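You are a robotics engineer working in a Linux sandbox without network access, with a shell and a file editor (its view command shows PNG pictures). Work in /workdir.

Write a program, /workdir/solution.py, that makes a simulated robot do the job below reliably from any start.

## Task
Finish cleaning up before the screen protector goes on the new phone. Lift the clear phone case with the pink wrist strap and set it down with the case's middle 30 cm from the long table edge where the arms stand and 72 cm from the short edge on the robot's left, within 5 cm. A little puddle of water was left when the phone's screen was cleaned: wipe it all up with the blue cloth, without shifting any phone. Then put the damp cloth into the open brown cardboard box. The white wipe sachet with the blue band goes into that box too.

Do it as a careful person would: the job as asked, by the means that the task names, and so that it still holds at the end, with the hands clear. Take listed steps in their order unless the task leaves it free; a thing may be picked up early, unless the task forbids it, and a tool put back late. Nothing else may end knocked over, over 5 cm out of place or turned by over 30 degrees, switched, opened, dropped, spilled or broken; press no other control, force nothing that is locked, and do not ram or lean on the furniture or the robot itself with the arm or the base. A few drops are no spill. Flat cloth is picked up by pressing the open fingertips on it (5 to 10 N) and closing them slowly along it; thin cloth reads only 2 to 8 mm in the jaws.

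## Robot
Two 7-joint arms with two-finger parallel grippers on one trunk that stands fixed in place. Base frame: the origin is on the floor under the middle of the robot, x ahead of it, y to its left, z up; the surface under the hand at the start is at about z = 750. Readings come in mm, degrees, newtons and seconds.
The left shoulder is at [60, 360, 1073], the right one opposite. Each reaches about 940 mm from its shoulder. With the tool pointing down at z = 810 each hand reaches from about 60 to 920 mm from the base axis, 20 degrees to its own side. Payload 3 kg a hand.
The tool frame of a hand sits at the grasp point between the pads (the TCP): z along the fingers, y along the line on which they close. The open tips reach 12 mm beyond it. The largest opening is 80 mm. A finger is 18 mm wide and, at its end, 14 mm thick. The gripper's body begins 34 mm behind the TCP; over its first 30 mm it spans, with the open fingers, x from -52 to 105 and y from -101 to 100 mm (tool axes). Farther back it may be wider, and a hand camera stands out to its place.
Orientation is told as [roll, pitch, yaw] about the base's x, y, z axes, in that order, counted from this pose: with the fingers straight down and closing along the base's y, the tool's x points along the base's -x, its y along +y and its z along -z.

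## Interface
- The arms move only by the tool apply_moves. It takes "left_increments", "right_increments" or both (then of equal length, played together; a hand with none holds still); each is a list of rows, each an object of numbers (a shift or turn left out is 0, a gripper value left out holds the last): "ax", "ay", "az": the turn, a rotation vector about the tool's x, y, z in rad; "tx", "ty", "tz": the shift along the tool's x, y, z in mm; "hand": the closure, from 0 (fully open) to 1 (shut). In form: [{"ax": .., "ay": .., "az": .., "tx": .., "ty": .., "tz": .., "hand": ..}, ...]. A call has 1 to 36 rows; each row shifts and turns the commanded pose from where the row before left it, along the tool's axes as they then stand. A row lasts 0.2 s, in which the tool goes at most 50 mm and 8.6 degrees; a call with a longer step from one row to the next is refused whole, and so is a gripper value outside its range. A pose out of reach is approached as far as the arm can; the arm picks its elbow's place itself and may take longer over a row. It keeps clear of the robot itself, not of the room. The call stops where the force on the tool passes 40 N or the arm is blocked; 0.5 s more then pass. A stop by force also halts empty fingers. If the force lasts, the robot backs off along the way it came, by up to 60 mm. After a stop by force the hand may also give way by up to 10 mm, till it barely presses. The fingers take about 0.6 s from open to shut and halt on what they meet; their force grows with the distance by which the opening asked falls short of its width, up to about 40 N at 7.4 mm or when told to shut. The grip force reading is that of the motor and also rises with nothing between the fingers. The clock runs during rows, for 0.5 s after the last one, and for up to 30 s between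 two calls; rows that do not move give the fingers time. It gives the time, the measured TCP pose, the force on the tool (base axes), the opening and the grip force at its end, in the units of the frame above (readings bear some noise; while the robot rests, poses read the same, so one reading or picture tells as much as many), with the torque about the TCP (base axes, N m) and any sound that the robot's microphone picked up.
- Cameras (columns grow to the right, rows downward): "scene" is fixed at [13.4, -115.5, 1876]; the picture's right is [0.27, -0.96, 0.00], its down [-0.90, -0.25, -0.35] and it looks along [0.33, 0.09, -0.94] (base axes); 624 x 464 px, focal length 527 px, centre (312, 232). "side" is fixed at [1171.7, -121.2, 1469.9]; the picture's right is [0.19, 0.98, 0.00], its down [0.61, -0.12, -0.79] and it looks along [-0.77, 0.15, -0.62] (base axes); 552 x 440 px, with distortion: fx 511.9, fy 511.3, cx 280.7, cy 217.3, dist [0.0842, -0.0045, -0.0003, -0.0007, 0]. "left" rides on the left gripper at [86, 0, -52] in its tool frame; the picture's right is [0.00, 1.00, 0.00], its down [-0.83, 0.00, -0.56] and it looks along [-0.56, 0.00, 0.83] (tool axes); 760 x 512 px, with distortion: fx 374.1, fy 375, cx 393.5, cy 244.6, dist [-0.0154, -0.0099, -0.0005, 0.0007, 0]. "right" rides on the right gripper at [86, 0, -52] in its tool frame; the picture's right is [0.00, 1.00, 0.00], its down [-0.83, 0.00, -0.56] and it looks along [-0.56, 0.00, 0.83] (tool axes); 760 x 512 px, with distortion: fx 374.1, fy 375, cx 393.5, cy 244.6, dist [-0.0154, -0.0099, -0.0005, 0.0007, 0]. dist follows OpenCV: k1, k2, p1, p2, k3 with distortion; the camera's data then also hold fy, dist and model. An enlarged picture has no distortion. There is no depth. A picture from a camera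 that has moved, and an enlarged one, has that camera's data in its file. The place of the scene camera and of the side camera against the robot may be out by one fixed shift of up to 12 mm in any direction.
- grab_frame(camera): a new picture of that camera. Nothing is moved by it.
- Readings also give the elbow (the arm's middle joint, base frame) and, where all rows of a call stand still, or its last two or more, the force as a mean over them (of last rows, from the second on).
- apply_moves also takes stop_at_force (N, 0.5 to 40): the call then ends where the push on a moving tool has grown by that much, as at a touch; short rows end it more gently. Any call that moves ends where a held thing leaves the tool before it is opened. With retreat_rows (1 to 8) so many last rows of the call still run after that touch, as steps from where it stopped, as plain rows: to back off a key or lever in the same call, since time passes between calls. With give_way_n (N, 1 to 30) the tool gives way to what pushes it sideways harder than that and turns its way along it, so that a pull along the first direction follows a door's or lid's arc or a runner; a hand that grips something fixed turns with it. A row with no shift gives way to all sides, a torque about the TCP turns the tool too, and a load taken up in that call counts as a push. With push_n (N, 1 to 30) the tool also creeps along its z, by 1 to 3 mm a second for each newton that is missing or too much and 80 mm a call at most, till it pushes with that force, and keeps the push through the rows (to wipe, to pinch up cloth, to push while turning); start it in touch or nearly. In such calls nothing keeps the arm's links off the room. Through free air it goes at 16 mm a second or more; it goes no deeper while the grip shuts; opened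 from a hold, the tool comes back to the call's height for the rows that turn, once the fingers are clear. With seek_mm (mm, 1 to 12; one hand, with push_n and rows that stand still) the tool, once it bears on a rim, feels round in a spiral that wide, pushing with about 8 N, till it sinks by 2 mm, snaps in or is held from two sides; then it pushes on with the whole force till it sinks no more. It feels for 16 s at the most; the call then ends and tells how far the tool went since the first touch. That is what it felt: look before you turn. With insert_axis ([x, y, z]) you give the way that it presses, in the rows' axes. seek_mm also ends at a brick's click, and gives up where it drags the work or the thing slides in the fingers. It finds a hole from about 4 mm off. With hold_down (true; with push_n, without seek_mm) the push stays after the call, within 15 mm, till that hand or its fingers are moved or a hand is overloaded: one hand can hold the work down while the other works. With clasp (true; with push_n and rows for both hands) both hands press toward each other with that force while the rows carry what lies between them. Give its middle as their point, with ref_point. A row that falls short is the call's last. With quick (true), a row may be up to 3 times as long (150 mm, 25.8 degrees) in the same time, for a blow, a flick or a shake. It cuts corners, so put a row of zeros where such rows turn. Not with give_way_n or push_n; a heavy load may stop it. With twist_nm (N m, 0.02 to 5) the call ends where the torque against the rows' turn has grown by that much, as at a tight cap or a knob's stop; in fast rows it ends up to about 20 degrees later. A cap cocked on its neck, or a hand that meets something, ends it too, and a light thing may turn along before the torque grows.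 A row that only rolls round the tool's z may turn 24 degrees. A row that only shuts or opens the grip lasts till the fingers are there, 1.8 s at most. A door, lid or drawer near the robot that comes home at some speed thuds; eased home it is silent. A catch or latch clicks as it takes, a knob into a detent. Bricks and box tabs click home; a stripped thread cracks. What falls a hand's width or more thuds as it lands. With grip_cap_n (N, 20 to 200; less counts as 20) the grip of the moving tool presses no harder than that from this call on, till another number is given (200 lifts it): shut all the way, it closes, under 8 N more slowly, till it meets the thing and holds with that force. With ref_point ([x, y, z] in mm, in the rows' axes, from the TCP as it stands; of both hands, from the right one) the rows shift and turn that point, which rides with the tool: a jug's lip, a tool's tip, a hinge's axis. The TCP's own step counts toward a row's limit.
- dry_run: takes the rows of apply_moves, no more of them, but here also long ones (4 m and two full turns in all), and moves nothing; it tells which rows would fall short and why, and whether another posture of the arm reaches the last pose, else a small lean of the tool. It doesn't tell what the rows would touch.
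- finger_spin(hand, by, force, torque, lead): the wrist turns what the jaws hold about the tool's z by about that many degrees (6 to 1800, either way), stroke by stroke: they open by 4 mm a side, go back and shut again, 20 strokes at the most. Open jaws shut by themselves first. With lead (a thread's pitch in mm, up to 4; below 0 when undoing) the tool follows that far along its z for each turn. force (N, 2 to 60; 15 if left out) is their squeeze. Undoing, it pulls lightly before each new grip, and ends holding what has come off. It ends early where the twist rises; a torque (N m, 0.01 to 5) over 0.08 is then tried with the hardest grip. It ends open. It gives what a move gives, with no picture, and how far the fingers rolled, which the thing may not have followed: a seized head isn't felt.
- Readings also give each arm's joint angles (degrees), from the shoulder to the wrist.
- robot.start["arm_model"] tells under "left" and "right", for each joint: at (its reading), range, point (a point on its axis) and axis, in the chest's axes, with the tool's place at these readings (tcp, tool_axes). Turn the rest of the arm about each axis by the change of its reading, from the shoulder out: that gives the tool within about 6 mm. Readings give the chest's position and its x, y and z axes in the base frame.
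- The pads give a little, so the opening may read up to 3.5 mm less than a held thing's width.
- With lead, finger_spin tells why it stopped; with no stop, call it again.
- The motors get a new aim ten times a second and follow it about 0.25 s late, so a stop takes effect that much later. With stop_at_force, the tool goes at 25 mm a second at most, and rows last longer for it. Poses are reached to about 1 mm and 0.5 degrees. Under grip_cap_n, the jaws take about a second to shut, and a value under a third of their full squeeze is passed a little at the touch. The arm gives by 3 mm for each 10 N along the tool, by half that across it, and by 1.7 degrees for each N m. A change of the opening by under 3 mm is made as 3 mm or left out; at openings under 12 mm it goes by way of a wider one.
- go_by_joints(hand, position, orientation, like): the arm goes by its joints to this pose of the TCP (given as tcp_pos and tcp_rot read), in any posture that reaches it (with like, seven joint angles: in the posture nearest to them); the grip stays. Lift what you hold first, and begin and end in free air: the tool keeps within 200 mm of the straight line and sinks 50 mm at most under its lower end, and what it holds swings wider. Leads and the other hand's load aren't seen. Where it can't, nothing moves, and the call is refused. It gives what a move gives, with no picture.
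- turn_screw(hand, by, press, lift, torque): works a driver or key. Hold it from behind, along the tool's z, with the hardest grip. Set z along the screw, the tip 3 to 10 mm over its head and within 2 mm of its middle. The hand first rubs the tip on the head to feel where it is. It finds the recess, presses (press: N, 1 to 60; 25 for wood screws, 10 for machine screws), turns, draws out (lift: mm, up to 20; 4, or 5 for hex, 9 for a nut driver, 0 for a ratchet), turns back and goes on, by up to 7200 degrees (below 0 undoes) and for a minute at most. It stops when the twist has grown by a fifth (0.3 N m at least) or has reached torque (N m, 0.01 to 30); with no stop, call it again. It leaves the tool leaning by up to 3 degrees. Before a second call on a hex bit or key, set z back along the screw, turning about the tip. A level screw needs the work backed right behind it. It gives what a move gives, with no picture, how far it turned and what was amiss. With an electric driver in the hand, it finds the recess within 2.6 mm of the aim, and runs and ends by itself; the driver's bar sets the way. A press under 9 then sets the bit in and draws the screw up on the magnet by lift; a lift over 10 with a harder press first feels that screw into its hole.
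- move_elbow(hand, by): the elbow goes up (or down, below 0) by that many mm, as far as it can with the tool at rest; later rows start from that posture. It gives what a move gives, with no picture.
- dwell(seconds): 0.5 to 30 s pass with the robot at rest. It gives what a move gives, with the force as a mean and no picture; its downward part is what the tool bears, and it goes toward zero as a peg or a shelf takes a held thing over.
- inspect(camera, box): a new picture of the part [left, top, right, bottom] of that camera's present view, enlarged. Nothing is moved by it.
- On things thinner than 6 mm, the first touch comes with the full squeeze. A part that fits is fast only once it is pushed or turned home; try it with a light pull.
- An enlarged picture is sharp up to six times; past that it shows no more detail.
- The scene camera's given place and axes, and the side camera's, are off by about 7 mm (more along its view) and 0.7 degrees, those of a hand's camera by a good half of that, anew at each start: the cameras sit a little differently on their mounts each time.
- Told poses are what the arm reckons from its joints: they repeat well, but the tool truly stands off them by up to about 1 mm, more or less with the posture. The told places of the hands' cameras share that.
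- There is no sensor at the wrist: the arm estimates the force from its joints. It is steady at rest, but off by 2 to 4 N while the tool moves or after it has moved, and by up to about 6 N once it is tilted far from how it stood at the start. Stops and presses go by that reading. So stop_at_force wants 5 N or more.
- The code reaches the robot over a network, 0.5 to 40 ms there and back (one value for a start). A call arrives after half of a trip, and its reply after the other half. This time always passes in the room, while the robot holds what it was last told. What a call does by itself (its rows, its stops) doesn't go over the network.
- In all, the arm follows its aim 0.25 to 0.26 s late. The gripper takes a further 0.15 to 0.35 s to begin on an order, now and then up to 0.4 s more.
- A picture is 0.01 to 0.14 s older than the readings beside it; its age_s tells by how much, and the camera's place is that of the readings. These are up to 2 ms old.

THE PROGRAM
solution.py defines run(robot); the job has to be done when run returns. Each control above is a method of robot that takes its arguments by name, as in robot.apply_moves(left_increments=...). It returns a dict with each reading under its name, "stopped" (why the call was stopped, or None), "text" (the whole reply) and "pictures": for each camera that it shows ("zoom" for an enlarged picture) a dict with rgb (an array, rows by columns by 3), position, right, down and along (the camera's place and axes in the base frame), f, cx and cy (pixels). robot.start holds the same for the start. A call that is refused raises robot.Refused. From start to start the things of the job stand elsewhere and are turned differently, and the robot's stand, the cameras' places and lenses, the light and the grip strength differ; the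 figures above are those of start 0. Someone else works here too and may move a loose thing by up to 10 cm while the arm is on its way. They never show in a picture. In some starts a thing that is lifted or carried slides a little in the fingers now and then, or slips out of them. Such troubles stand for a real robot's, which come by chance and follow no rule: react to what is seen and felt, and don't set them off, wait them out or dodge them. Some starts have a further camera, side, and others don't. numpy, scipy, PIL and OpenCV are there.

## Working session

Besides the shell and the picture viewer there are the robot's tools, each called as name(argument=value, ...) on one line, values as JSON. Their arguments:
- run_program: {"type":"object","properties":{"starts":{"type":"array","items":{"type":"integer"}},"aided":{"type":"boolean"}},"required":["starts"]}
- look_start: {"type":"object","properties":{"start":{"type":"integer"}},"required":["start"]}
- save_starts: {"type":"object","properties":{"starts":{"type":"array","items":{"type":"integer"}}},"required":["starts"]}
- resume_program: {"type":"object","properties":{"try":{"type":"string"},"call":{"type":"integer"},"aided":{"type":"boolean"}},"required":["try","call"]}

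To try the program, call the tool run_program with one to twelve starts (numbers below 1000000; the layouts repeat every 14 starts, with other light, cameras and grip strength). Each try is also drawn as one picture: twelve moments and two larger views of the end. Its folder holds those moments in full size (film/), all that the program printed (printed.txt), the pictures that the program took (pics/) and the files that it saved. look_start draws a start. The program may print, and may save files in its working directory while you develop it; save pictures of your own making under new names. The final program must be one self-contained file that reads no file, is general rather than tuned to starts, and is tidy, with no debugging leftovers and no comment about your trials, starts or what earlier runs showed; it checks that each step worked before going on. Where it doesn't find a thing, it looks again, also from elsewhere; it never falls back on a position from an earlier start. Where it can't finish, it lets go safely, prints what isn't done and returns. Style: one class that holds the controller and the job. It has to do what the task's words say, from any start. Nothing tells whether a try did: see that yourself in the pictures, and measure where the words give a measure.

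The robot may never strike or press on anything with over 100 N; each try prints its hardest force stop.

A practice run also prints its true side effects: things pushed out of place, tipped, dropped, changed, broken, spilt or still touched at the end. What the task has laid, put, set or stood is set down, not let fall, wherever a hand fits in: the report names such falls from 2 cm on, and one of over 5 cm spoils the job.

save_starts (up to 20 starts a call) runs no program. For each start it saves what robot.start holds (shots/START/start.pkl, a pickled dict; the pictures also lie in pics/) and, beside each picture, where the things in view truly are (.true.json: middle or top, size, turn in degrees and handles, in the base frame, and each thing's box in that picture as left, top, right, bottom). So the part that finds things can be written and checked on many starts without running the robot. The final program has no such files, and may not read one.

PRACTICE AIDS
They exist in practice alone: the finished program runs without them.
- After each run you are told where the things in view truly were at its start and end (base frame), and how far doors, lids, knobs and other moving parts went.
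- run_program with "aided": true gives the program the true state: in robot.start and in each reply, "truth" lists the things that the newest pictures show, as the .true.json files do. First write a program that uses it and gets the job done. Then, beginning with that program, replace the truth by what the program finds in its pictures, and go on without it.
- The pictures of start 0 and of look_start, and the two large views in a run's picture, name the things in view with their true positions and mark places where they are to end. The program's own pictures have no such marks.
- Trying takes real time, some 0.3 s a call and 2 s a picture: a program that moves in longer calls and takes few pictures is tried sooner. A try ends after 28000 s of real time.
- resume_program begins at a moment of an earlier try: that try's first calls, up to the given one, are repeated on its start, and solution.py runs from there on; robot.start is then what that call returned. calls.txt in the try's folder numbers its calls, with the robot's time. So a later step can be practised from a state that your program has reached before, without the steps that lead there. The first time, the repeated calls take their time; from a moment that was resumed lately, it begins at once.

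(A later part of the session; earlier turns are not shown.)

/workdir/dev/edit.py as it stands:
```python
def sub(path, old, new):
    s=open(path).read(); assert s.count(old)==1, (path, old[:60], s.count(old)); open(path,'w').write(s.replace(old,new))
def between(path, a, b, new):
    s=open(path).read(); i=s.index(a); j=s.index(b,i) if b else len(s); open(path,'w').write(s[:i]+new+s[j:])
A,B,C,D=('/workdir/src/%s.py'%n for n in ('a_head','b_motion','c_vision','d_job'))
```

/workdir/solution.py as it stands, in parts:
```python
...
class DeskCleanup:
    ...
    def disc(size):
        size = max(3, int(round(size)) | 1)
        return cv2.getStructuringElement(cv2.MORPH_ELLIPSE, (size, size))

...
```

```bash
cd /workdir && sed -n 1,300p src/d_job.py
```

```text
    # ------------------------------------------------------------------ keeping track of the things

    def see(self, name, picture, near=None):
        return getattr(self, "see_" + name)(picture, near)

    def survey(self, names):
        """Look over the whole work area, each time from somewhat different places."""
        shift = self.spin(137.0 * self.surveys) @ (40.0 * min(self.surveys, 1), 0.0)
        self.surveys += 1
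        pictures = [self.look(hand, place + shift, distance, tilt) for hand, place, distance, tilt in self.SURVEY]
        if self.table is None:
            self.table = self.see_table(pictures)
        if self.table is None:
            raise LookupError("the table's edges were not found")
        box = self.see_box(pictures)
        if box is None and self.box is None:
            raise LookupError("the box was not found")
        if box is not None and (self.box is None or self.gap(box, self.box) > 20):
            turn = 0.0 if self.box is None else 180 * round((self.box[2] - box[2]) / 180)
            self.box = box + (0, 0, turn)
            self.measure_box()
        self.clutter = self.see_clutter(pictures, self.to_base(self.table, (300, -500)), (320, 520))
        for name in names:
            best = 0.0
            for picture in pictures:
                found = self.see(name, picture) if best < self.SURE[name] else None
                if found and found[0] > best:
                    best, self.places[name] = found

    def get_bearings(self):
        if self.box is None:
            self.survey(("case", "phone", "cloth", "sachet"))

    def measure_box(self):
        """Look into the box, note its pose and give a top view of its opening."""
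        for _ in range(2):
            aim = self.box
            picture = self.look_at(self.nearest_hand(aim), aim, 430.0)
            seen = self.see_box([picture], aim)
            self.box = aim if seen is None else seen
            if self.gap(self.box, aim) < 15:
                break
        view = self.top_view(picture, self.box, self.BOX_RIM + 25, self.RIM, 1.0)
        view["rgb"] = cv2.GaussianBlur(view["rgb"], (0, 0), 1.2)
        if "sachet" not in self.taken:
            self.box_without_sachet = view
        return view

    def sight(self, name, distance):
        """Look at a thing's last place and note where it lies now; give the picture if it shows there."""
        hand = self.nearest_hand(self.places[name])
        picture = self.look_at(hand, self.places[name], distance)
        found = self.see(name, picture, self.places[name])
        if found is None:
            return None
        self.places[name] = found[1]
        if hand not in self.camera_errors and name != "cloth" and distance < 350:
            picture = self.calibrate(hand, name, picture, distance)
        return picture

    def calibrate(self, hand, name, first, distance):
        """Learn how the camera sits shifted on its mount by seeing the same thing with the hand turned."""
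        pose = self.places[name]
        views = [self.viewpoint(pose, distance, 0.0, self.yaw(hand) + turn) for turn in (90, -90, 60, -60)]
        views = [view for view in views if self.reaches(hand, *view)]
        if not views:
            return first
        yaw = min(views[:2], key=lambda view: abs(self.wrist_turn(hand, *view[:2])[0]))[1]
        second = self.look(hand, pose, distance, 0.0, yaw)
        found = self.see(name, second, pose)
        if found is None:
            return first
        effects = [np.column_stack([picture["right"][:2], picture["down"][:2]]) for picture in (first, second)]
        error = np.linalg.solve(effects[0] - effects[1], pose[:2] - found[1][:2])
        self.places[name] = found[1]
        if np.linalg.norm(error) > 16:
            return second
        self.camera_errors[hand] = error
        self.places[name][:2] -= effects[1] @ error
        return self.prepare(second, hand)

    def find(self, name):
        """Pose of a thing and a close picture of it; if it has gone, look from higher up and all round."""
        for tries_left in (2, 1, 0):
            if name in self.places:
                picture = self.sight(name, 290.0) or (self.sight(name, 480.0) and self.sight(name, 290.0))
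                if picture:
                    return self.places[name], picture
                del self.places[name]
            if tries_left:
                self.survey((name,))
        raise LookupError("the %s was not found" % name)

    def hover(self, hand, name, target, yaw, opening, limit, pitch=0.0):
        """Come to rest over a thing, make sure that it has not been moved, and give its pose if it shows.

        After several mishaps this slanting view no longer counts against the one from above.
        """
        self.approach = opening
        self.travel(hand, target, yaw, pitch, opening)
        found = self.see(name, self.grab(hand), self.places[name])
        if found and self.gap(found[1], self.places[name]) < limit + 3 * self.mishaps:
            return found[1]
        if found and self.mishaps < self.PATIENCE // 2:
            raise RuntimeError("the %s has been moved" % name)
        return None

    # ------------------------------------------------------------------ the case

    def case_spots(self, goal):
        """For each heading, what it costs to lay the case at the goal or at a stop on the way there."""
        close = self.lattice(*[np.arange(-21, 22, 7)] * 2).reshape(-1, 2)
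        close = close[np.linalg.norm(close, axis=-1) < 23]
        stops = self.to_base(self.table, self.lattice(np.arange(60, 460, 15), np.arange(-800, -150, 15)))
        spots = np.vstack([goal + close, stops.reshape(-1, 2)])
        is_stop = np.arange(len(spots)) >= len(close)
        distance = np.linalg.norm(spots - goal, axis=-1)
        body = self.lattice(np.linspace(-1, 1, 7) * self.CASE[0], np.linspace(-1, 1, 5) * self.CASE[1])
        strap = self.lattice(self.CASE[0] + np.linspace(0.2, 1, 5) * self.STRAP_LENGTH, (-40, 0, 40))
        shape = np.vstack([body.reshape(-1, 2), strap.reshape(-1, 2)])
        costs = {}
        for heading in range(-180, 180, 10):
            points = spots[:, None] + shape @ self.spin(heading).T
            room = np.min([self.from_box(self.at_height(points, self.TABLE)), self.on_table(points),
                           self.from_things(points, but=("case",)) - 15], axis=(0, 2))
            costs[heading] = (np.where(is_stop, 1000 + 0.5 * distance, 3 * distance)
                              + 4 * np.maximum(40 - room, 0) + 60 * np.maximum(8 - room, 0)
                              + 600 * self.cluttered(self.clutter, points))
        return spots, is_stop, costs

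    def plan_case(self, pose, picture, goal):
        """Choose the hand, the hold on a long wall, the pose to lay the case in and the way there.

        Where the hand that can take the case does not reach the goal, it is laid within the other's reach.
        """
        spots, is_stop, costs = self.case_spots(goal)
        clutter = self.see_clutter([picture], pose, (140, 140))
        plans = []
        for hand, hold, flip in itertools.product(self.SHOULDER, np.array(self.CASE_HOLDS), (0, 180)):
            start = self.at_height(self.to_base(pose, hold), self.ON_TABLE)
            if not self.fits(hand, start, pose[2] + flip):
                continue
            stroke = self.lattice((-9, 0, 9), np.sign(hold[1]) * np.arange(15, 31, 3)).reshape(-1, 2)
            finger = self.to_base(pose, hold + stroke)
            effort = (2000 * self.cluttered(clutter, finger) + 2000 * (self.from_things(finger, ("case",)).min() < 3)
                      + abs(hold[0] - 25))
            options = []
            for heading, cost in costs.items():
                yaw = heading + flip
                ways = self.at_height(spots, 0)[:, None] + self.glide((0, 0, heading), hold)
                ends = ways[:, -1]
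                relayed = (self.reaches(self.other_hand(hand), ends, yaw)
                           | self.reaches(self.other_hand(hand), ends, yaw + 180))
                usable = self.reaches(hand, ways, yaw).all(-1) & (relayed | ~is_stop)
                turn = sum(self.wrist_turn(hand, ends, yaw)) - sum(self.wrist_turn(hand, start, pose[2] + flip))
                total = np.where(usable, cost + effort + 0.3 * np.abs(turn), np.inf)
                for index in np.argsort(total)[:8]:
                    if np.isfinite(total[index]) and self.hand_clearance(ways[index], yaw).min() > self.BOX_MARGIN:
                        options.append((total[index], hand, hold, flip, np.array([*spots[index], heading])))
                        break
            plans += sorted(options, key=lambda option: option[0])[:9:4]
        if not plans:
            raise LookupError("no hand can take the case where it lies")
        plans.sort(key=lambda plan: plan[0])
        for _, hand, hold, flip, target in plans + plans[:1]:
            carry = self.plan_carry(hand, pose, hold, flip, target)
            lift = [((*self.to_base(pose, hold), z), pose[2] + flip, 0.0) for z in (self.ON_TABLE, self.CASE_CARRY)]
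            descent = [(point, target[2] + flip, 0.0) for point in self.glide(target, hold)[1:]]
            if self.can_follow(hand, lift + carry + descent):
                break
        return hand, hold, flip, target, carry

    def glide(self, target, hold):
        """TCP positions of the slant on which the case comes down to that pose."""
        return np.array([(*self.to_base(target, hold + (back, 0)), z) for back, z in self.CASE_GLIDE])

    def pick_case(self, hand, pose, hold, flip):
        """Pinch one long wall, with one finger inside the case and one outside."""
        point = self.to_base(pose, hold)
        self.hover(hand, "case", (*point, self.TABLE + 85), pose[2] + flip, 32.0, 12)
        self.case_laid = False
        self.move(hand, (*point, self.ON_TABLE + 28), pose[2] + flip, step=20.0)
        if self.touch_down(hand, self.ON_TABLE) > self.ON_TABLE + 8 + 12 * self.mishaps:
            raise RuntimeError("a finger came down on the case's wall")
        self.play(hand, self.shift_rows(hand, (0, 0, 2), 2))
        self.play(hand, [{"hand": closure} for closure in (0.7, 0.8, 0.9, 1.0)] + [{}], grip_cap_n=200)
        self.take(hand, "case", 0.15, 4.0)
        self.rise(hand, self.position(hand)[2] + 30, 10.0)
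        self.rise(hand, self.CASE_CARRY, 25.0)

    def plan_carry(self, hand, pose, hold, flip, target):
        """Way points that keep the case and its hanging strap off the box, and well over the table beside it."""
        above = np.array([*self.to_base(target, (self.CASE_GLIDE[0][0], 0)), target[2]])
        first, last = (sum(self.wrist_turn(hand, self.to_base(end, hold), end[2] + flip)) for end in (pose, above))
        route = self.round_box(pose[:2], above[:2], 126.0)
        lengths = np.cumsum([0, *np.linalg.norm(np.diff(route, axis=0), axis=-1)])
        stations = np.linspace(0, lengths[-1], int(lengths[-1] / 65) + 2)
        points = np.column_stack([np.interp(stations, lengths, values) for values in route.T])
        shifts = np.arange(-70, 71, 5)
        ways = [(0.0, first, [])]

        def cheapest_to(yaw):
            return min(((total + (yaw - before) ** 2, way) for total, before, way in ways), key=lambda item: item[0])

        for point, course in zip(points[1:], self.bearing(points[2:] - points[:-2])):
            middles, longer = self.to_base((*point, course), np.outer(shifts, (0, 1))), []
            risk = (np.maximum(125 - self.on_table(middles), 0) ** 2 + 10 * np.abs(shifts)
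                    + np.maximum(125 - self.outside(self.box, self.BOX_RIM, middles), 0) ** 2)
            for yaw in np.arange(min(first, last) - 60, max(first, last) + 60, 5):
                positions = self.at_height(middles + self.spin(yaw - flip) @ hold, self.CASE_CARRY)
                strap = self.outside(self.box, self.BOX_RIM, middles + self.spin(yaw - flip) @ (self.CASE[0], 0))
                corners = middles[:, None] + self.corners(self.CASE) @ self.spin(yaw - flip).T
                body = self.outside(self.box, self.BOX_RIM, corners).min(-1)
                unwound = np.isclose(sum(self.wrist_turn(hand, positions, yaw)), yaw)
                usable = unwound & self.reaches(hand, positions, yaw)
                cost = risk + 10 * np.maximum(np.maximum(72 - strap, 32 - body), 0) ** 2 + 1e6 * ~usable
                total, way = cheapest_to(yaw)
                longer.append((total + cost.min(), yaw, way + [(positions[cost.argmin()], yaw, 0.0)]))
            ways = longer
        return cheapest_to(last)[1] + [(self.glide(target, hold)[0], last, 0.0)]

    def lay_case(self, hand, hold, flip, target):
        """Glide the case down backward, so that the strap trails out flat and does not prop it up."""
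        glide = self.glide(target, hold)
        for tries_left in (2, 1, 0):
            for point in glide[1:]:
                self.move(hand, point, target[2] + flip, step=10.0)
            if self.touch_down(hand, self.ON_TABLE - 1, force=8) < self.ON_TABLE + 8 or not tries_left:
                break
            self.rise(hand, self.CASE_CARRY - 50, 15.0)
            self.move(hand, glide[0], step=15.0)
        self.play(hand, self.shift_rows(hand, (0, 0, 1.2), 2))
        self.places["case"] = target
        self.case_laid = True
        self.let_go(hand, 28.0)

    def move_case(self, tolerance=GOAL_TOLERANCE):
        goal = self.to_base(self.table, self.GOAL_FROM_EDGES)
        for _ in range(4):
            pose, picture = self.find("case")
            if self.case_laid and self.gap(pose, goal) < tolerance:
                return
            hand, hold, flip, target, way = self.plan_case(pose, picture, goal)
            self.pick_case(hand, pose, hold, flip)
            self.follow(hand, way, 28.0)
            self.lay_case(hand, hold, flip, target)
        raise LookupError("the case cannot be brought to its place")

    # ------------------------------------------------------------------ the cloth and the puddle

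    def cloth_pinches(self, pose, picture):
        """Plans for a pinch near the cloth's middle with both fingertips on it and on the same level."""
        view = self.cloth_patch(picture, pose, (160, 160))
        if view is None:
            raise RuntimeError("the cloth does not show clearly")
        cloth = {"mask": view["mask"], "origin": view["points"][0, 0]}
        shifts = self.lattice(*[np.arange(-60, 61, 10)] * 2).reshape(-1, 2)
        places = self.at_height(pose[:2] + shifts, self.ON_TABLE)
        stroke = self.lattice((-9, 9), np.linspace(-54, 54, 9)).reshape(-1, 2)
        for hand, turn in itertools.product(self.SHOULDER, range(0, 360, 15)):
            yaw = pose[2] + turn
            points = places[:, None, :2] + stroke @ self.spin(yaw).T
            room = self.from_things(points, but=("cloth",))
            level = (room.min(-1) > 5) | (room.max(-1) < -5)
            cost = (np.linalg.norm(shifts, axis=-1) + 150 * (1 - self.cluttered(cloth, points))
                    + abs(self.wrap(turn, 90)) + 0.1 * np.abs(self.wrist_turn(hand, places, yaw)[0])
                    + 40 * (hand != self.nearest_hand(pose)) + self.crampedness(hand, pose))
            usable = level & (self.on_table(points).min(-1) > 0) & self.fits(hand, places, yaw)
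            if usable.any() and self.box_yaws(hand, "cloth"):
                best = np.where(usable, cost, np.inf).argmin()
                yield cost[best], hand, [(places[best], yaw, 0.0)]

    def pick_cloth(self, **extra_costs):
        """Press the open fingertips on the cloth and close them slowly along it; either hand may bear an extra cost."""
        plans = self.cloth_pinches(*self.find("cloth"))
        hand, way = self.workable((cost + extra_costs.get(hand, 0), hand, way) for cost, hand, way in plans)
        if hand is None:
            raise LookupError("no hand can take the cloth where it lies")
        point, yaw = way[0][0][:2], way[0][1]
        self.hover(hand, "cloth", (*point, self.TABLE + 110), yaw, 80.0, 30)
        self.move(hand, (*point, self.ON_TABLE + 22), yaw, step=20.0)
        self.touch_down(hand, self.ON_TABLE)
        self.press(hand, 4.0 + self.mishaps)
        for _ in range(3):
            closures = np.arange(1.0, 1 - self.opening(hand) / 80, -0.065)[::-1]
            if not self.play(hand, [{"hand": closure} for closure in closures] + [{"hand": 1.0}], grip_cap_n=200):
                break
        self.take(hand, "cloth", 1.2 if self.mishaps < 2 else 0.3, 25.0)
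        self.rise(hand, self.TABLE + 110, 15.0)
        return hand

    def screen_view(self, hand, picture):
        phone = self.places["phone"]
        corners = self.at_height(self.to_base(phone, self.corners(np.add(self.PHONE, 8))), self.SCREEN)
        return self.see_water(self.enlarge(hand, picture, corners), phone)

    def check_screen(self, hand, wet, views):
        """Look at the phone past the held cloth, note its pose and tell which of the wet cells still show.
```

```bash
cd /workdir && sed -n 300,600p src/d_job.py; cat build.sh
```

```text
        Water keeps its place on the screen from view to view, while reflections do not.
        """
        away = np.sign(self.places["phone"][1] - self.box[1])
        seen = 0
        for ahead, aside, z in ((-20, 150, 190), (-70, -110, 260), (-90, 170, 260), (-50, 90, 350), (-120, 100, 220)):
            phone = self.places["phone"]
            place = (phone[0] + ahead, phone[1] + away * aside, self.TABLE + z)
            if not self.reaches(hand, place, 0.0):
                continue
            self.travel(hand, place, 0.0)
            picture = self.grab(hand)
            found = self.see_phone(picture, phone)
            if found:
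                self.places["phone"] = found[1]
                view = self.screen_view(hand, picture)
                seen += view["hidden"][wet].mean() < 0.1
                suspect = view["mask"] | (view["hidden"] & self.water["mask"])
                wet = suspect & (cv2.dilate(wet.astype(np.uint8), self.disc(11)) > 0)
            if seen >= views or not wet.any():
                break
        if not seen and wet.any():
            raise RuntimeError("the phone's screen does not show")
        return wet

    def plan_sweep(self, hand, wet, spacing):
        """The cost, the yaw, the pitch and the way of a wipe in lanes along the screen, from a dry place on.

        It runs up and down the middle first, so that no water is pushed over a long edge. Where the
        box stands close, the hand leans away from it, and the lanes go as far as there is room.
        """
        phone, water = self.places["phone"], self.water["grid"][wet]
        limit = np.subtract(self.PHONE, (18, 9))
        low, high = (np.clip(end, -limit, limit) for end in (water.min(0) - (14, 2), water.max(0) + (14, 2)))
        raster = self.lattice(np.linspace(low[0], high[0], 21),
                              np.linspace(low[1], high[1], int((high[1] - low[1]) / spacing) + 2))
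        raster = self.at_height(self.to_base(phone, raster), self.SCREEN)
        for axis in (0, 1):
            if self.from_box(raster.take(0, axis)).mean() < self.from_box(raster.take(-1, axis)).mean():
                raster = np.flip(raster, axis)
        drops = self.to_base(phone, water[::len(water) // 400 + 1])
        options = []
        for yaw, pitch in itertools.product(phone[2] + np.arange(0, 360, 15), (0.0, -11.0, -22.0)):
            room = self.fits(hand, self.fingers_on(raster, yaw, pitch), yaw, pitch, 6.0)
            missed = np.linalg.norm(drops[:, None] - raster[room][:, :2], axis=-1).min(-1, initial=200) - spacing / 2
            cost = (5 * np.mean(np.maximum(missed, 0) ** 2) - 30 * room.mean() - pitch
                    + 0.1 * abs(self.wrap(yaw - phone[2], 180)) + 0.01 * abs(self.wrist_turn(hand, phone, yaw)[0]))
            options.append((cost, yaw, pitch, room))
        cost, yaw, pitch, room = min(options, key=lambda option: option[0])
        lanes = [lane[free][[0, -1]] for lane, free in zip(raster.swapaxes(0, 1), room.T) if free.any()]
        if not lanes:
            return cost, yaw, pitch, None
        middle = lanes[len(lanes) // 2][[0, 1, 0]]
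        way = np.vstack([middle] + [lane[::(-1) ** count] for count, lane in enumerate(lanes)])
        return cost, yaw, pitch, self.fingers_on(way, yaw, pitch)

    def sweep(self, hand, wet, spacing, depth):
        """Wipe to and fro, that much deeper than the first touch: so lightly that the phone stays where it is."""
        _, yaw, pitch, way = self.plan_sweep(hand, wet, spacing)
        if way is None:
            raise LookupError("the box leaves no room to wipe")
        self.travel(hand, way[0] + (0, 0, 70), yaw, pitch)
        self.move(hand, way[0] + (0, 0, 20), yaw, pitch, step=12.0)
        self.touch_down(hand, way[0][2])
        rows = self.shift_rows(hand, (0, 0, -depth), 1)
        for leg in np.diff(way, axis=0):
            rows += self.shift_rows(hand, leg, 7.0)
        if self.play(hand, rows):
            raise RuntimeError("the wiping was stopped")
        self.rise(hand, self.TABLE + 110, 15.0)

    def wipe_phone(self):
        if self.water is None:
            phone, picture = self.find("phone")
            self.water = self.screen_view(self.nearest_hand(phone), picture)
            if self.water["mask"].mean() < 0.05:
                self.water["mask"][:] = True
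        hand = self.pick_cloth(**{hand: 12 * self.plan_sweep(hand, self.water["mask"], self.SWEEPS[0][0])[0]
                                  for hand in self.SHOULDER})
        wet = self.check_screen(hand, self.water["mask"], 1) | self.water["mask"]
        for spacing, depth in self.SWEEPS:
            self.sweep(hand, wet, spacing, depth)
            wet = self.check_screen(hand, np.ones_like(wet), 3)
            if not wet.any():
                return
        if cv2.erode(wet.astype(np.uint8), self.disc(11)).any():
            raise LookupError("water is left on the phone")

    # ------------------------------------------------------------------ the sachet

    def sachet_grips(self, hand, places, heading, clutter, margin):
        """What each of the four grips across the sachet costs at each of these places."""
        level = self.at_height(places, self.ON_TABLE)
        costs = []
        for turn in (0, 90, 180, 270):
            yaw = heading + turn
            spread = np.outer((-1, 1), self.SACHET[turn % 180 == 0] + np.array([13, 17, 22])).ravel()
            tips = places[:, None] + self.lattice((-9, 9), spread).reshape(-1, 2) @ self.spin(yaw).T
            room = np.minimum(self.hand_clearance(level, yaw), self.hand_clearance(level, yaw, self.SEAT_ANGLE))
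            usable = (self.reaches(hand, level, yaw) & self.reaches(hand, level, yaw, self.SEAT_ANGLE)
                      & (room > margin) & (self.on_table(tips).min(-1) > 0)
                      & (self.from_things(tips, but=("sachet",)).min(-1) > 3) & bool(self.box_yaws(hand, "sachet")))
            cost = (300 * self.cluttered(clutter, tips) + 0.2 * np.abs(self.wrist_turn(hand, level, yaw)[0])
                    + np.maximum(40 - room, 0) + 100 * (hand != self.nearest_hand(places.mean(0)))
                    + self.crampedness(hand, places))
            costs.append(np.where(usable, cost, np.inf))
        return np.array(costs)

    def sachet_pinches(self, pose, clutter):
        """Plans for a grip on the sachet where it lies."""
        level = (*pose[:2], self.ON_TABLE)
        for hand in self.SHOULDER:
            costs = self.sachet_grips(hand, pose[None, :2], pose[2], clutter, self.BOX_MARGIN)[:, 0]
            for cost, yaw in zip(costs, pose[2] + np.arange(0, 360, 90)):
                if np.isfinite(cost):
                    lifted = (*pose[:2], self.CARRY["sachet"])
                    yield cost, hand, [(level, yaw, 0.0), (level, yaw, self.SEAT_ANGLE), (lifted, yaw, 0.0)]

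    def sachet_drags(self, pose, clutter):
        """Plans for the shortest slide to a place with room for a grip."""
        shifts = self.lattice(*[np.arange(-204, 205, 12.0)] * 2).reshape(-1, 2)
        way = pose[:2] + shifts[:, None] * np.linspace(0, 1, 8)[:, None]
        room = np.min([self.from_box(self.at_height(way, self.TABLE)), self.on_table(way),
                       self.from_things(way, but=("sachet",))], axis=0)
        costs = (np.min([self.sachet_grips(hand, way[:, -1], pose[2], clutter, self.BOX_MARGIN + 14)
                         for hand in self.SHOULDER], axis=(0, 1))
                 + np.linalg.norm(shifts, axis=-1) + 5 * np.maximum(50 - room, 0).mean(-1))
        costs[(room.min(-1) < np.minimum(room[:, 0] - 2, 38)) | (np.linalg.norm(shifts, axis=-1) < 25)] = np.inf
        if not np.isfinite(costs.min()):
            return
        shift = self.at_height(shifts[costs.argmin()], 0)
        for hand, yaw in itertools.product(self.SHOULDER, range(-180, 180, 10)):
            stances = []
            for pitch, lead in itertools.product((0, -8, -16, -22), (0, 9)):
                contact = self.at_height(pose[:2], self.TABLE + 3) + lead * shift / np.linalg.norm(shift)
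                position = self.fingers_on(contact, yaw, pitch)
                ends = position + np.outer((0, 0.5, 1), shift)
                clearance = self.hand_clearance(ends, yaw, pitch).min()
                if clearance > -8 and self.reaches(hand, ends, yaw, pitch).all():
                    cost = (0.5 * lead - 0.2 * pitch - min(clearance, self.BOX_MARGIN)
                            + 4 * (hand != self.nearest_hand(pose))
                            + 0.02 * abs(self.wrist_turn(hand, position, yaw)[0]))
                    stances.append((cost, hand, [(ends[0], yaw, pitch), (ends[-1], yaw, pitch)]))
            yield from sorted(stances, key=lambda stance: stance[0])[:1]

    def drag_sachet(self, hand, way):
        """Slide the sachet out into the open under the shut fingertips."""
        (position, yaw, pitch), shift = way[0], way[1][0] - way[0][0]
        self.travel(hand, (*position[:2], self.OVER_BOX), yaw, pitch, 30.0)
        self.hover(hand, "sachet", position + (0, 0, 25), yaw, 30.0, 15, pitch)
        self.move(hand, position + (0, 0, 7), yaw, pitch, step=6.0, opening=0.0)
        self.touch_down(hand, position[2], 0.5)
        self.play(hand, self.shift_rows(hand, (0, 0, -4.5), 1.0) + self.shift_rows(hand, shift * 1.08, 5.0))
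        self.play(hand, self.shift_rows(hand, (0, 0, 30), 10.0))
        self.places["sachet"] = self.places["sachet"] + shift

    def pinch_sachet(self, hand, pose, turn):
        """Take the sachet by two edges and roll the pads onto them, which seats it deeper in the jaws."""
        width = 2 * self.SACHET[turn % 180 == 0]
        seen = self.hover(hand, "sachet", (*pose[:2], self.ON_TABLE + 26), pose[2] + turn, width + 14, 15)
        if seen is None and self.mishaps < 2:
            raise RuntimeError("the sachet is no longer under the hand")
        seen = pose if seen is None else seen
        yaw = pose[2] + turn + self.wrap(seen[2] - pose[2], 90)
        raised = 11.0 * (self.from_things(pose[:2], but=("sachet",)) < 0)
        self.move(hand, (*(seen[:2] + pose[:2]) / 2, self.ON_TABLE + 7 + raised), yaw, step=7.0)
        self.touch_down(hand, self.ON_TABLE, 0.5)
        self.play(hand, [{"hand": 1.0}, {}, {}], grip_cap_n=20)
        self.take(hand, "sachet", width - 5, width + 4)
        roll = [{"ay": np.radians(self.SEAT_ANGLE / 8), "tz": -0.2}] * 8
        if self.play(hand, roll, ref_point=[-9, 0, self.TIP]):
            raise RuntimeError("the sachet could not be seated")
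        self.rise(hand, self.position(hand)[2] + 15, 5.0)
        self.move(hand, (*pose[:2], self.CARRY["sachet"]), yaw, step=22.0)

    def pick_sachet(self):
        for _ in range(3):
            pose, picture = self.find("sachet")
            clutter = self.see_clutter([picture], pose, (200, 200))
            hand, way = self.workable(self.sachet_pinches(pose, clutter))
            if hand:
                self.pinch_sachet(hand, pose, round(way[0][1] - pose[2]))
                return hand
            hand, way = self.workable(self.sachet_drags(pose, clutter))
            if hand is None:
                break
            self.drag_sachet(hand, way)
        raise LookupError("the sachet cannot be brought into the open")

    # ------------------------------------------------------------------ the box

    def shows_in_box(self, name):
        """Whether the box holds a blue patch clear of its rim (the cloth) or a new pale one (the sachet)."""
        view = self.measure_box()
        inside = (np.abs(view["grid"]) < self.BOX_RIM - 3).all(-1)
        if name == "cloth":
            red, _, blue = cv2.split(view["rgb"])
            tint = (blue - red) / (blue + red + 20)
            labels, _ = ndimage.label((tint > np.median(tint[inside]) + 0.24) & view["free"])
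            patches = [labels == label for label in np.unique(labels[inside]) if label]
            cloth = max(patches, key=lambda patch: patch[inside].sum(), default=labels < 0)
            return cloth.sum() > 500 and inside[cloth].mean() > 0.97
        gain = np.log((view["rgb"].min(-1) + 15) / (self.box_without_sachet["rgb"].min(-1) + 15))
        paler = (gain > max(np.median(gain[inside]), 0) + 0.28) & inside & view["free"]
        labels, _ = ndimage.label(cv2.morphologyEx(paler.astype(np.uint8), cv2.MORPH_OPEN, self.disc(9)))
        return any(450 < area < 2200 for area in np.bincount(labels.ravel())[1:])

    def has_fallen_in(self, name):
        """Whether a thing that got away has ended in the box; a sight of it on the table counts first."""
        inside = self.shows_in_box(name)
        seen = name in self.places and self.sight(name, 420.0) is not None
        if seen and self.outside(self.box, self.BOX_RIM, self.places[name][:2]) > 0:
            return False
        return inside or (seen and name == "sachet")

    def hover_over_box(self, hand):
        """Bring the load in just over the rim, and see with the other hand that the box is still there."""
        name = self.grips[hand]["name"]
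        over = self.at_height(self.box[:2], self.CARRY[name])
        yaws = self.box_yaws(hand, name)
        if not yaws:
            raise LookupError("the %s hand does not reach the box" % hand)
        present = self.wrist_turn(hand, self.position(hand), self.yaw(hand))[0]
        yaw = min(yaws, key=lambda yaw: abs(self.wrist_turn(hand, over, yaw)[0] - 0.7 * present))
        self.travel(hand, over, yaw)
        seen = self.see_box([self.grab(self.other_hand(hand))], self.box)
        if seen is not None and self.gap(seen, self.box) > 42 + 12 * self.mishaps:
            self.box = seen
            raise RuntimeError("the box has been moved")
        if name == "cloth":
            self.move(hand, (*over[:2], self.RIM + 25), step=25.0)

    def lower_into_box(self, hand):
        """Let go as deep in the box as the fingers reach; the hand itself is wider than the opening."""
        self.hover_over_box(hand)
        self.sink(hand, self.RELEASE, 5.0, 10)
        if self.position(hand)[2] > self.RIM:
            raise RuntimeError("the fingers met something over the box")
        self.places[self.grips[hand]["name"]] = self.box.copy()
        self.let_go(hand, 70.0)

    def put_away(self, name, pick):
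        hand = next((hand for hand, grip in self.grips.items() if grip["name"] == name), None)
        if hand or name not in self.taken or not self.has_fallen_in(name):
            self.lower_into_box(hand or pick())
            if not self.shows_in_box(name):
                raise RuntimeError("the %s does not show inside the box" % name)
        self.places.pop(name, None)

    # ------------------------------------------------------------------ the job

    def attempt(self, step):
        """Carry out a step, starting it afresh after each mishap; tell whether it worked."""
        self.mishaps = 0
        while self.mishaps < self.PATIENCE:
            try:
                self.get_bearings()
                step()
                return True
            except (RuntimeError, LookupError, ValueError, cv2.error, self.robot.Refused) as trouble:
                print("Trouble:", trouble)
                self.mishaps += self.PATIENCE // 2 if isinstance(trouble, LookupError) else 1
                self.recover()
        return False

    def run(self):
        steps = (("moving the case", self.move_case),
                 ("wiping the phone", self.wipe_phone),
                 ("putting the cloth into the box", lambda: self.put_away("cloth", self.pick_cloth)),
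                 ("putting the sachet into the box", lambda: self.put_away("sachet", self.pick_sachet)),
                 ("moving the case", lambda: self.move_case(self.GOAL_TOLERANCE + 7)))
        done = {title: self.attempt(step) for title, step in steps}
        self.attempt(lambda: [self.park(hand) for hand in self.SHOULDER])
        undone = [title for title in done if not done[title]]
        print("Not done: " + ", ".join(undone) if undone else "All done.")


def run(robot):
    DeskCleanup(robot).run()
#!/bin/sh
cd /workdir
if [ "$1" = trace ]; then cat src/[a-z]_*.py dev/trace.py > solution.py; else cat src/[a-z]_*.py > solution.py; fi
python3 -m py_compile solution.py && wc -l solution.py
```

```bash
cd /workdir && cp solution.py dev/solution_045.py && python3 - <<'E'
exec(open('dev/edit.py').read())
sub(D,'''        if cv2.erode(wet.astype(np.uint8), self.disc(11)).any():
            raise LookupError("water is left on the phone")
''','''        raise LookupError("water is left on the phone")
''')
E
./build.sh && awk 'length>120' solution.py; python3 - <<'E'
import re,ast
s=open('/workdir/solution.py').read()
t=ast.parse(s)
cls=[n for n in t.body if isinstance(n,ast.ClassDef)][0]
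names=[n.name for n in cls.body if isinstance(n,ast.FunctionDef)]+[x.id for n in cls.body if isinstance(n,ast.Assign) for x in n.targets]
for n in names:
    if len(re.findall(r'\b'+n+r'\b',s))<2: print('unused?',n)
for a in set(re.findall(r'self\.(\w+) =',s)):
    if len(re.findall(r'self\.'+a+r'\b',s))<2: print('attr unused',a)
print([type(n).__name__ for n in t.body])
print(re.findall(r'open\(|imwrite|truth|pickle',s))
E
python3 -m pyflakes solution.py 2>&1 | head; grep -n "#" solution.py | grep -v -- "-----"; cat dev/trace.py | head -80
```

```text
1441 solution.py
unused? __init__
unused? see_case
unused? see_sachet
unused? see_cloth
['Expr', 'Import', 'Import', 'Import', 'ImportFrom', 'ImportFrom', 'ClassDef', 'FunctionDef']
[]
python3.13: No module named pyflakes
22:    # Heights.
30:    # The robot.
53:    # The things, as half sizes along and across their heading.
66:    # The job.


def _trace():
    import pickle, traceback
    log = open('trace.txt', 'w')
    def fmt(v):
        if isinstance(v, dict): return 'pic' if 'rgb' in v else '{}'
        if isinstance(v, np.ndarray) and v.dtype == bool: return '%.0fmm2' % (v.sum() / 4)
        if isinstance(v, np.ndarray): return str(np.round(v, 1).tolist()) if v.size < 7 else 'n=%d' % len(v)
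        if isinstance(v, (tuple, list)): return '(' + ','.join(map(fmt, v)) + ')' if len(v) < 7 else 'n=%d' % len(v)
        if isinstance(v, (float, np.floating)): return '%.1f' % v
        return 'fn' if callable(v) else str(v)
    count = [0]; tiles = []
    def wrapm(name, args):
        f = getattr(DeskCleanup, name)
        def g(self, *a, **k):
            try:
                r = f(self, *a, **k)
            except (RuntimeError, LookupError) as e:
                print('%.0f ! %s %r' % (self.state['clock'], name, e), {h: (self.position(h).tolist(), self.opening(h)) for h in self.SHOULDER} if name in ('take', 'touch_down', 'play', 'sink') else '', file=log, flush=True)
                if name == 'move': print('     at', fmt(self.position(a[0])), self.state[a[0] + '_tcp_rot'], 'aim', fmt(a[1:]), 'J', np.round(self.state[a[0] + '_joint angles']).astype(int).tolist(), self.state['text'][-200:] if 'reach' in str(e) else '', file=log)
                raise
            if name == 'play':
                if r and 'as much as' not in r: print('%.0f stop: %s' % (self.state['clock'], r[11:70]), self.opening(a[0]), self.state[a[0] + '_contact_force'], self.position(a[0])[2], file=log, flush=True)
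                return r
            extra = ' open %.1f' % self.opening(a[0]) if name == 'take' else ' err %s' % fmt(self.camera_errors.get(a[0])) if name == 'calibrate' else ' %s %s' % (fmt(self.places['phone']), '') if name == 'check_screen' else ''
            if name == 'plan_sweep': w = self.to_local(self.places['phone'], r[3][:, :2]); extra = ' x %d..%d' % (w[:, 0].min(), w[:, 0].max())
            if name in ('touch_down', 'press'): extra = ' F%s z%.1f' % (fmt(np.array(self.state[a[0] + '_contact_force'])), self.position(a[0])[2])
            if name == 'can_follow' and r or name == 'move': return r
            if name in ('take', 'hover_over_box'): print('    J', np.round(self.state[a[0] + '_joint angles']).astype(int).tolist(), file=log)
            if name == 'plan_case': r0 = r; print('%.0f plan_case %s' % (self.state['clock'], fmt(r[:4])), file=log, flush=True); return r
            if name == 'workable': print('%.0f workable %s' % (self.state['clock'], (r[0], fmt(r[1][0]), fmt(r[1][-1])) if r[0] else None), file=log, flush=True); return r
            if name == 'see_box': extra = ' was ' + fmt(self.box)
            if name == 'hover_over_box': extra = ' ' + fmt(self.box)
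            print('%.0f %s%s -> %s%s' % (self.state['clock'], name, fmt(a[:args]) if args else '', fmt(r), extra), file=log, flush=True)
            return r
        setattr(DeskCleanup, name, g)
    for n, k in (('find', 1), ('calibrate', 1), ('plan_case', 0), ('touch_down', 0), ('take', 2), ('check_screen', 0), ('shows_in_box', 1), ('workable', 0), ('move', 0), ('has_fallen_in', 1), ('can_follow', 1), ('press', 0), ('see_box', 0), ('survey', 1), ('plan_sweep', 0), ('cloth_clings', 0), ('play', 0), ('hover_over_box', 0), ('hover', 2)): wrapm(n, k)
    def tile(view):
        im = np.clip(255 * (view['rgb'] / 255) ** 0.6, 0, 255).astype(np.uint8)[..., ::-1].copy()
        cv2.drawContours(im, cv2.findContours(view['mask'].astype(np.uint8), cv2.RETR_LIST, cv2.CHAIN_APPROX_NONE)[0], -1, (0, 0, 255), 1)
        return im
    water = DeskCleanup.see_water
    def sw(self, picture, phone):
        count[0] += 1; pickle.dump((picture, phone), open('water%d.pkl' % count[0], 'wb')); v = water(self, picture, phone); tiles.append(tile(v)); cv2.imwrite('screens.png', np.hstack(tiles)); return v
    DeskCleanup.see_water = sw
    mb = DeskCleanup.measure_box
    def m(self):
        p = mb(self); count[0] += 1; pickle.dump((p, self.box, self.table), open('box%d.pkl' % count[0], 'wb')); self.lastbox = p; return p
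    DeskCleanup.measure_box = m
    rn = DeskCleanup.run
    def run2(self):
        rn(self)
        if 'phone' in self.places:
            try:
                ph = self.places['phone']; p = self.look_at('left', ph, 290.0)
                p = self.enlarge('left', p, self.at_height(self.to_base(ph, self.corners(np.add(self.PHONE, 28))), self.SCREEN)); self.park('left')
                g = lambda v: np.clip(255 * (v['rgb'] / 255) ** 0.7, 0, 255).astype(np.uint8)[:250, :, ::-1]
                cv2.imwrite('final.png', np.hstack([g(self.top_view(p, ph, (100, 66), self.SCREEN, 0.8)), g(self.lastbox)]))
            except Exception: traceback.print_exc()
        print('table', fmt(self.table), 'clock', self.state['clock'])
    DeskCleanup.run = run2
_trace()
```

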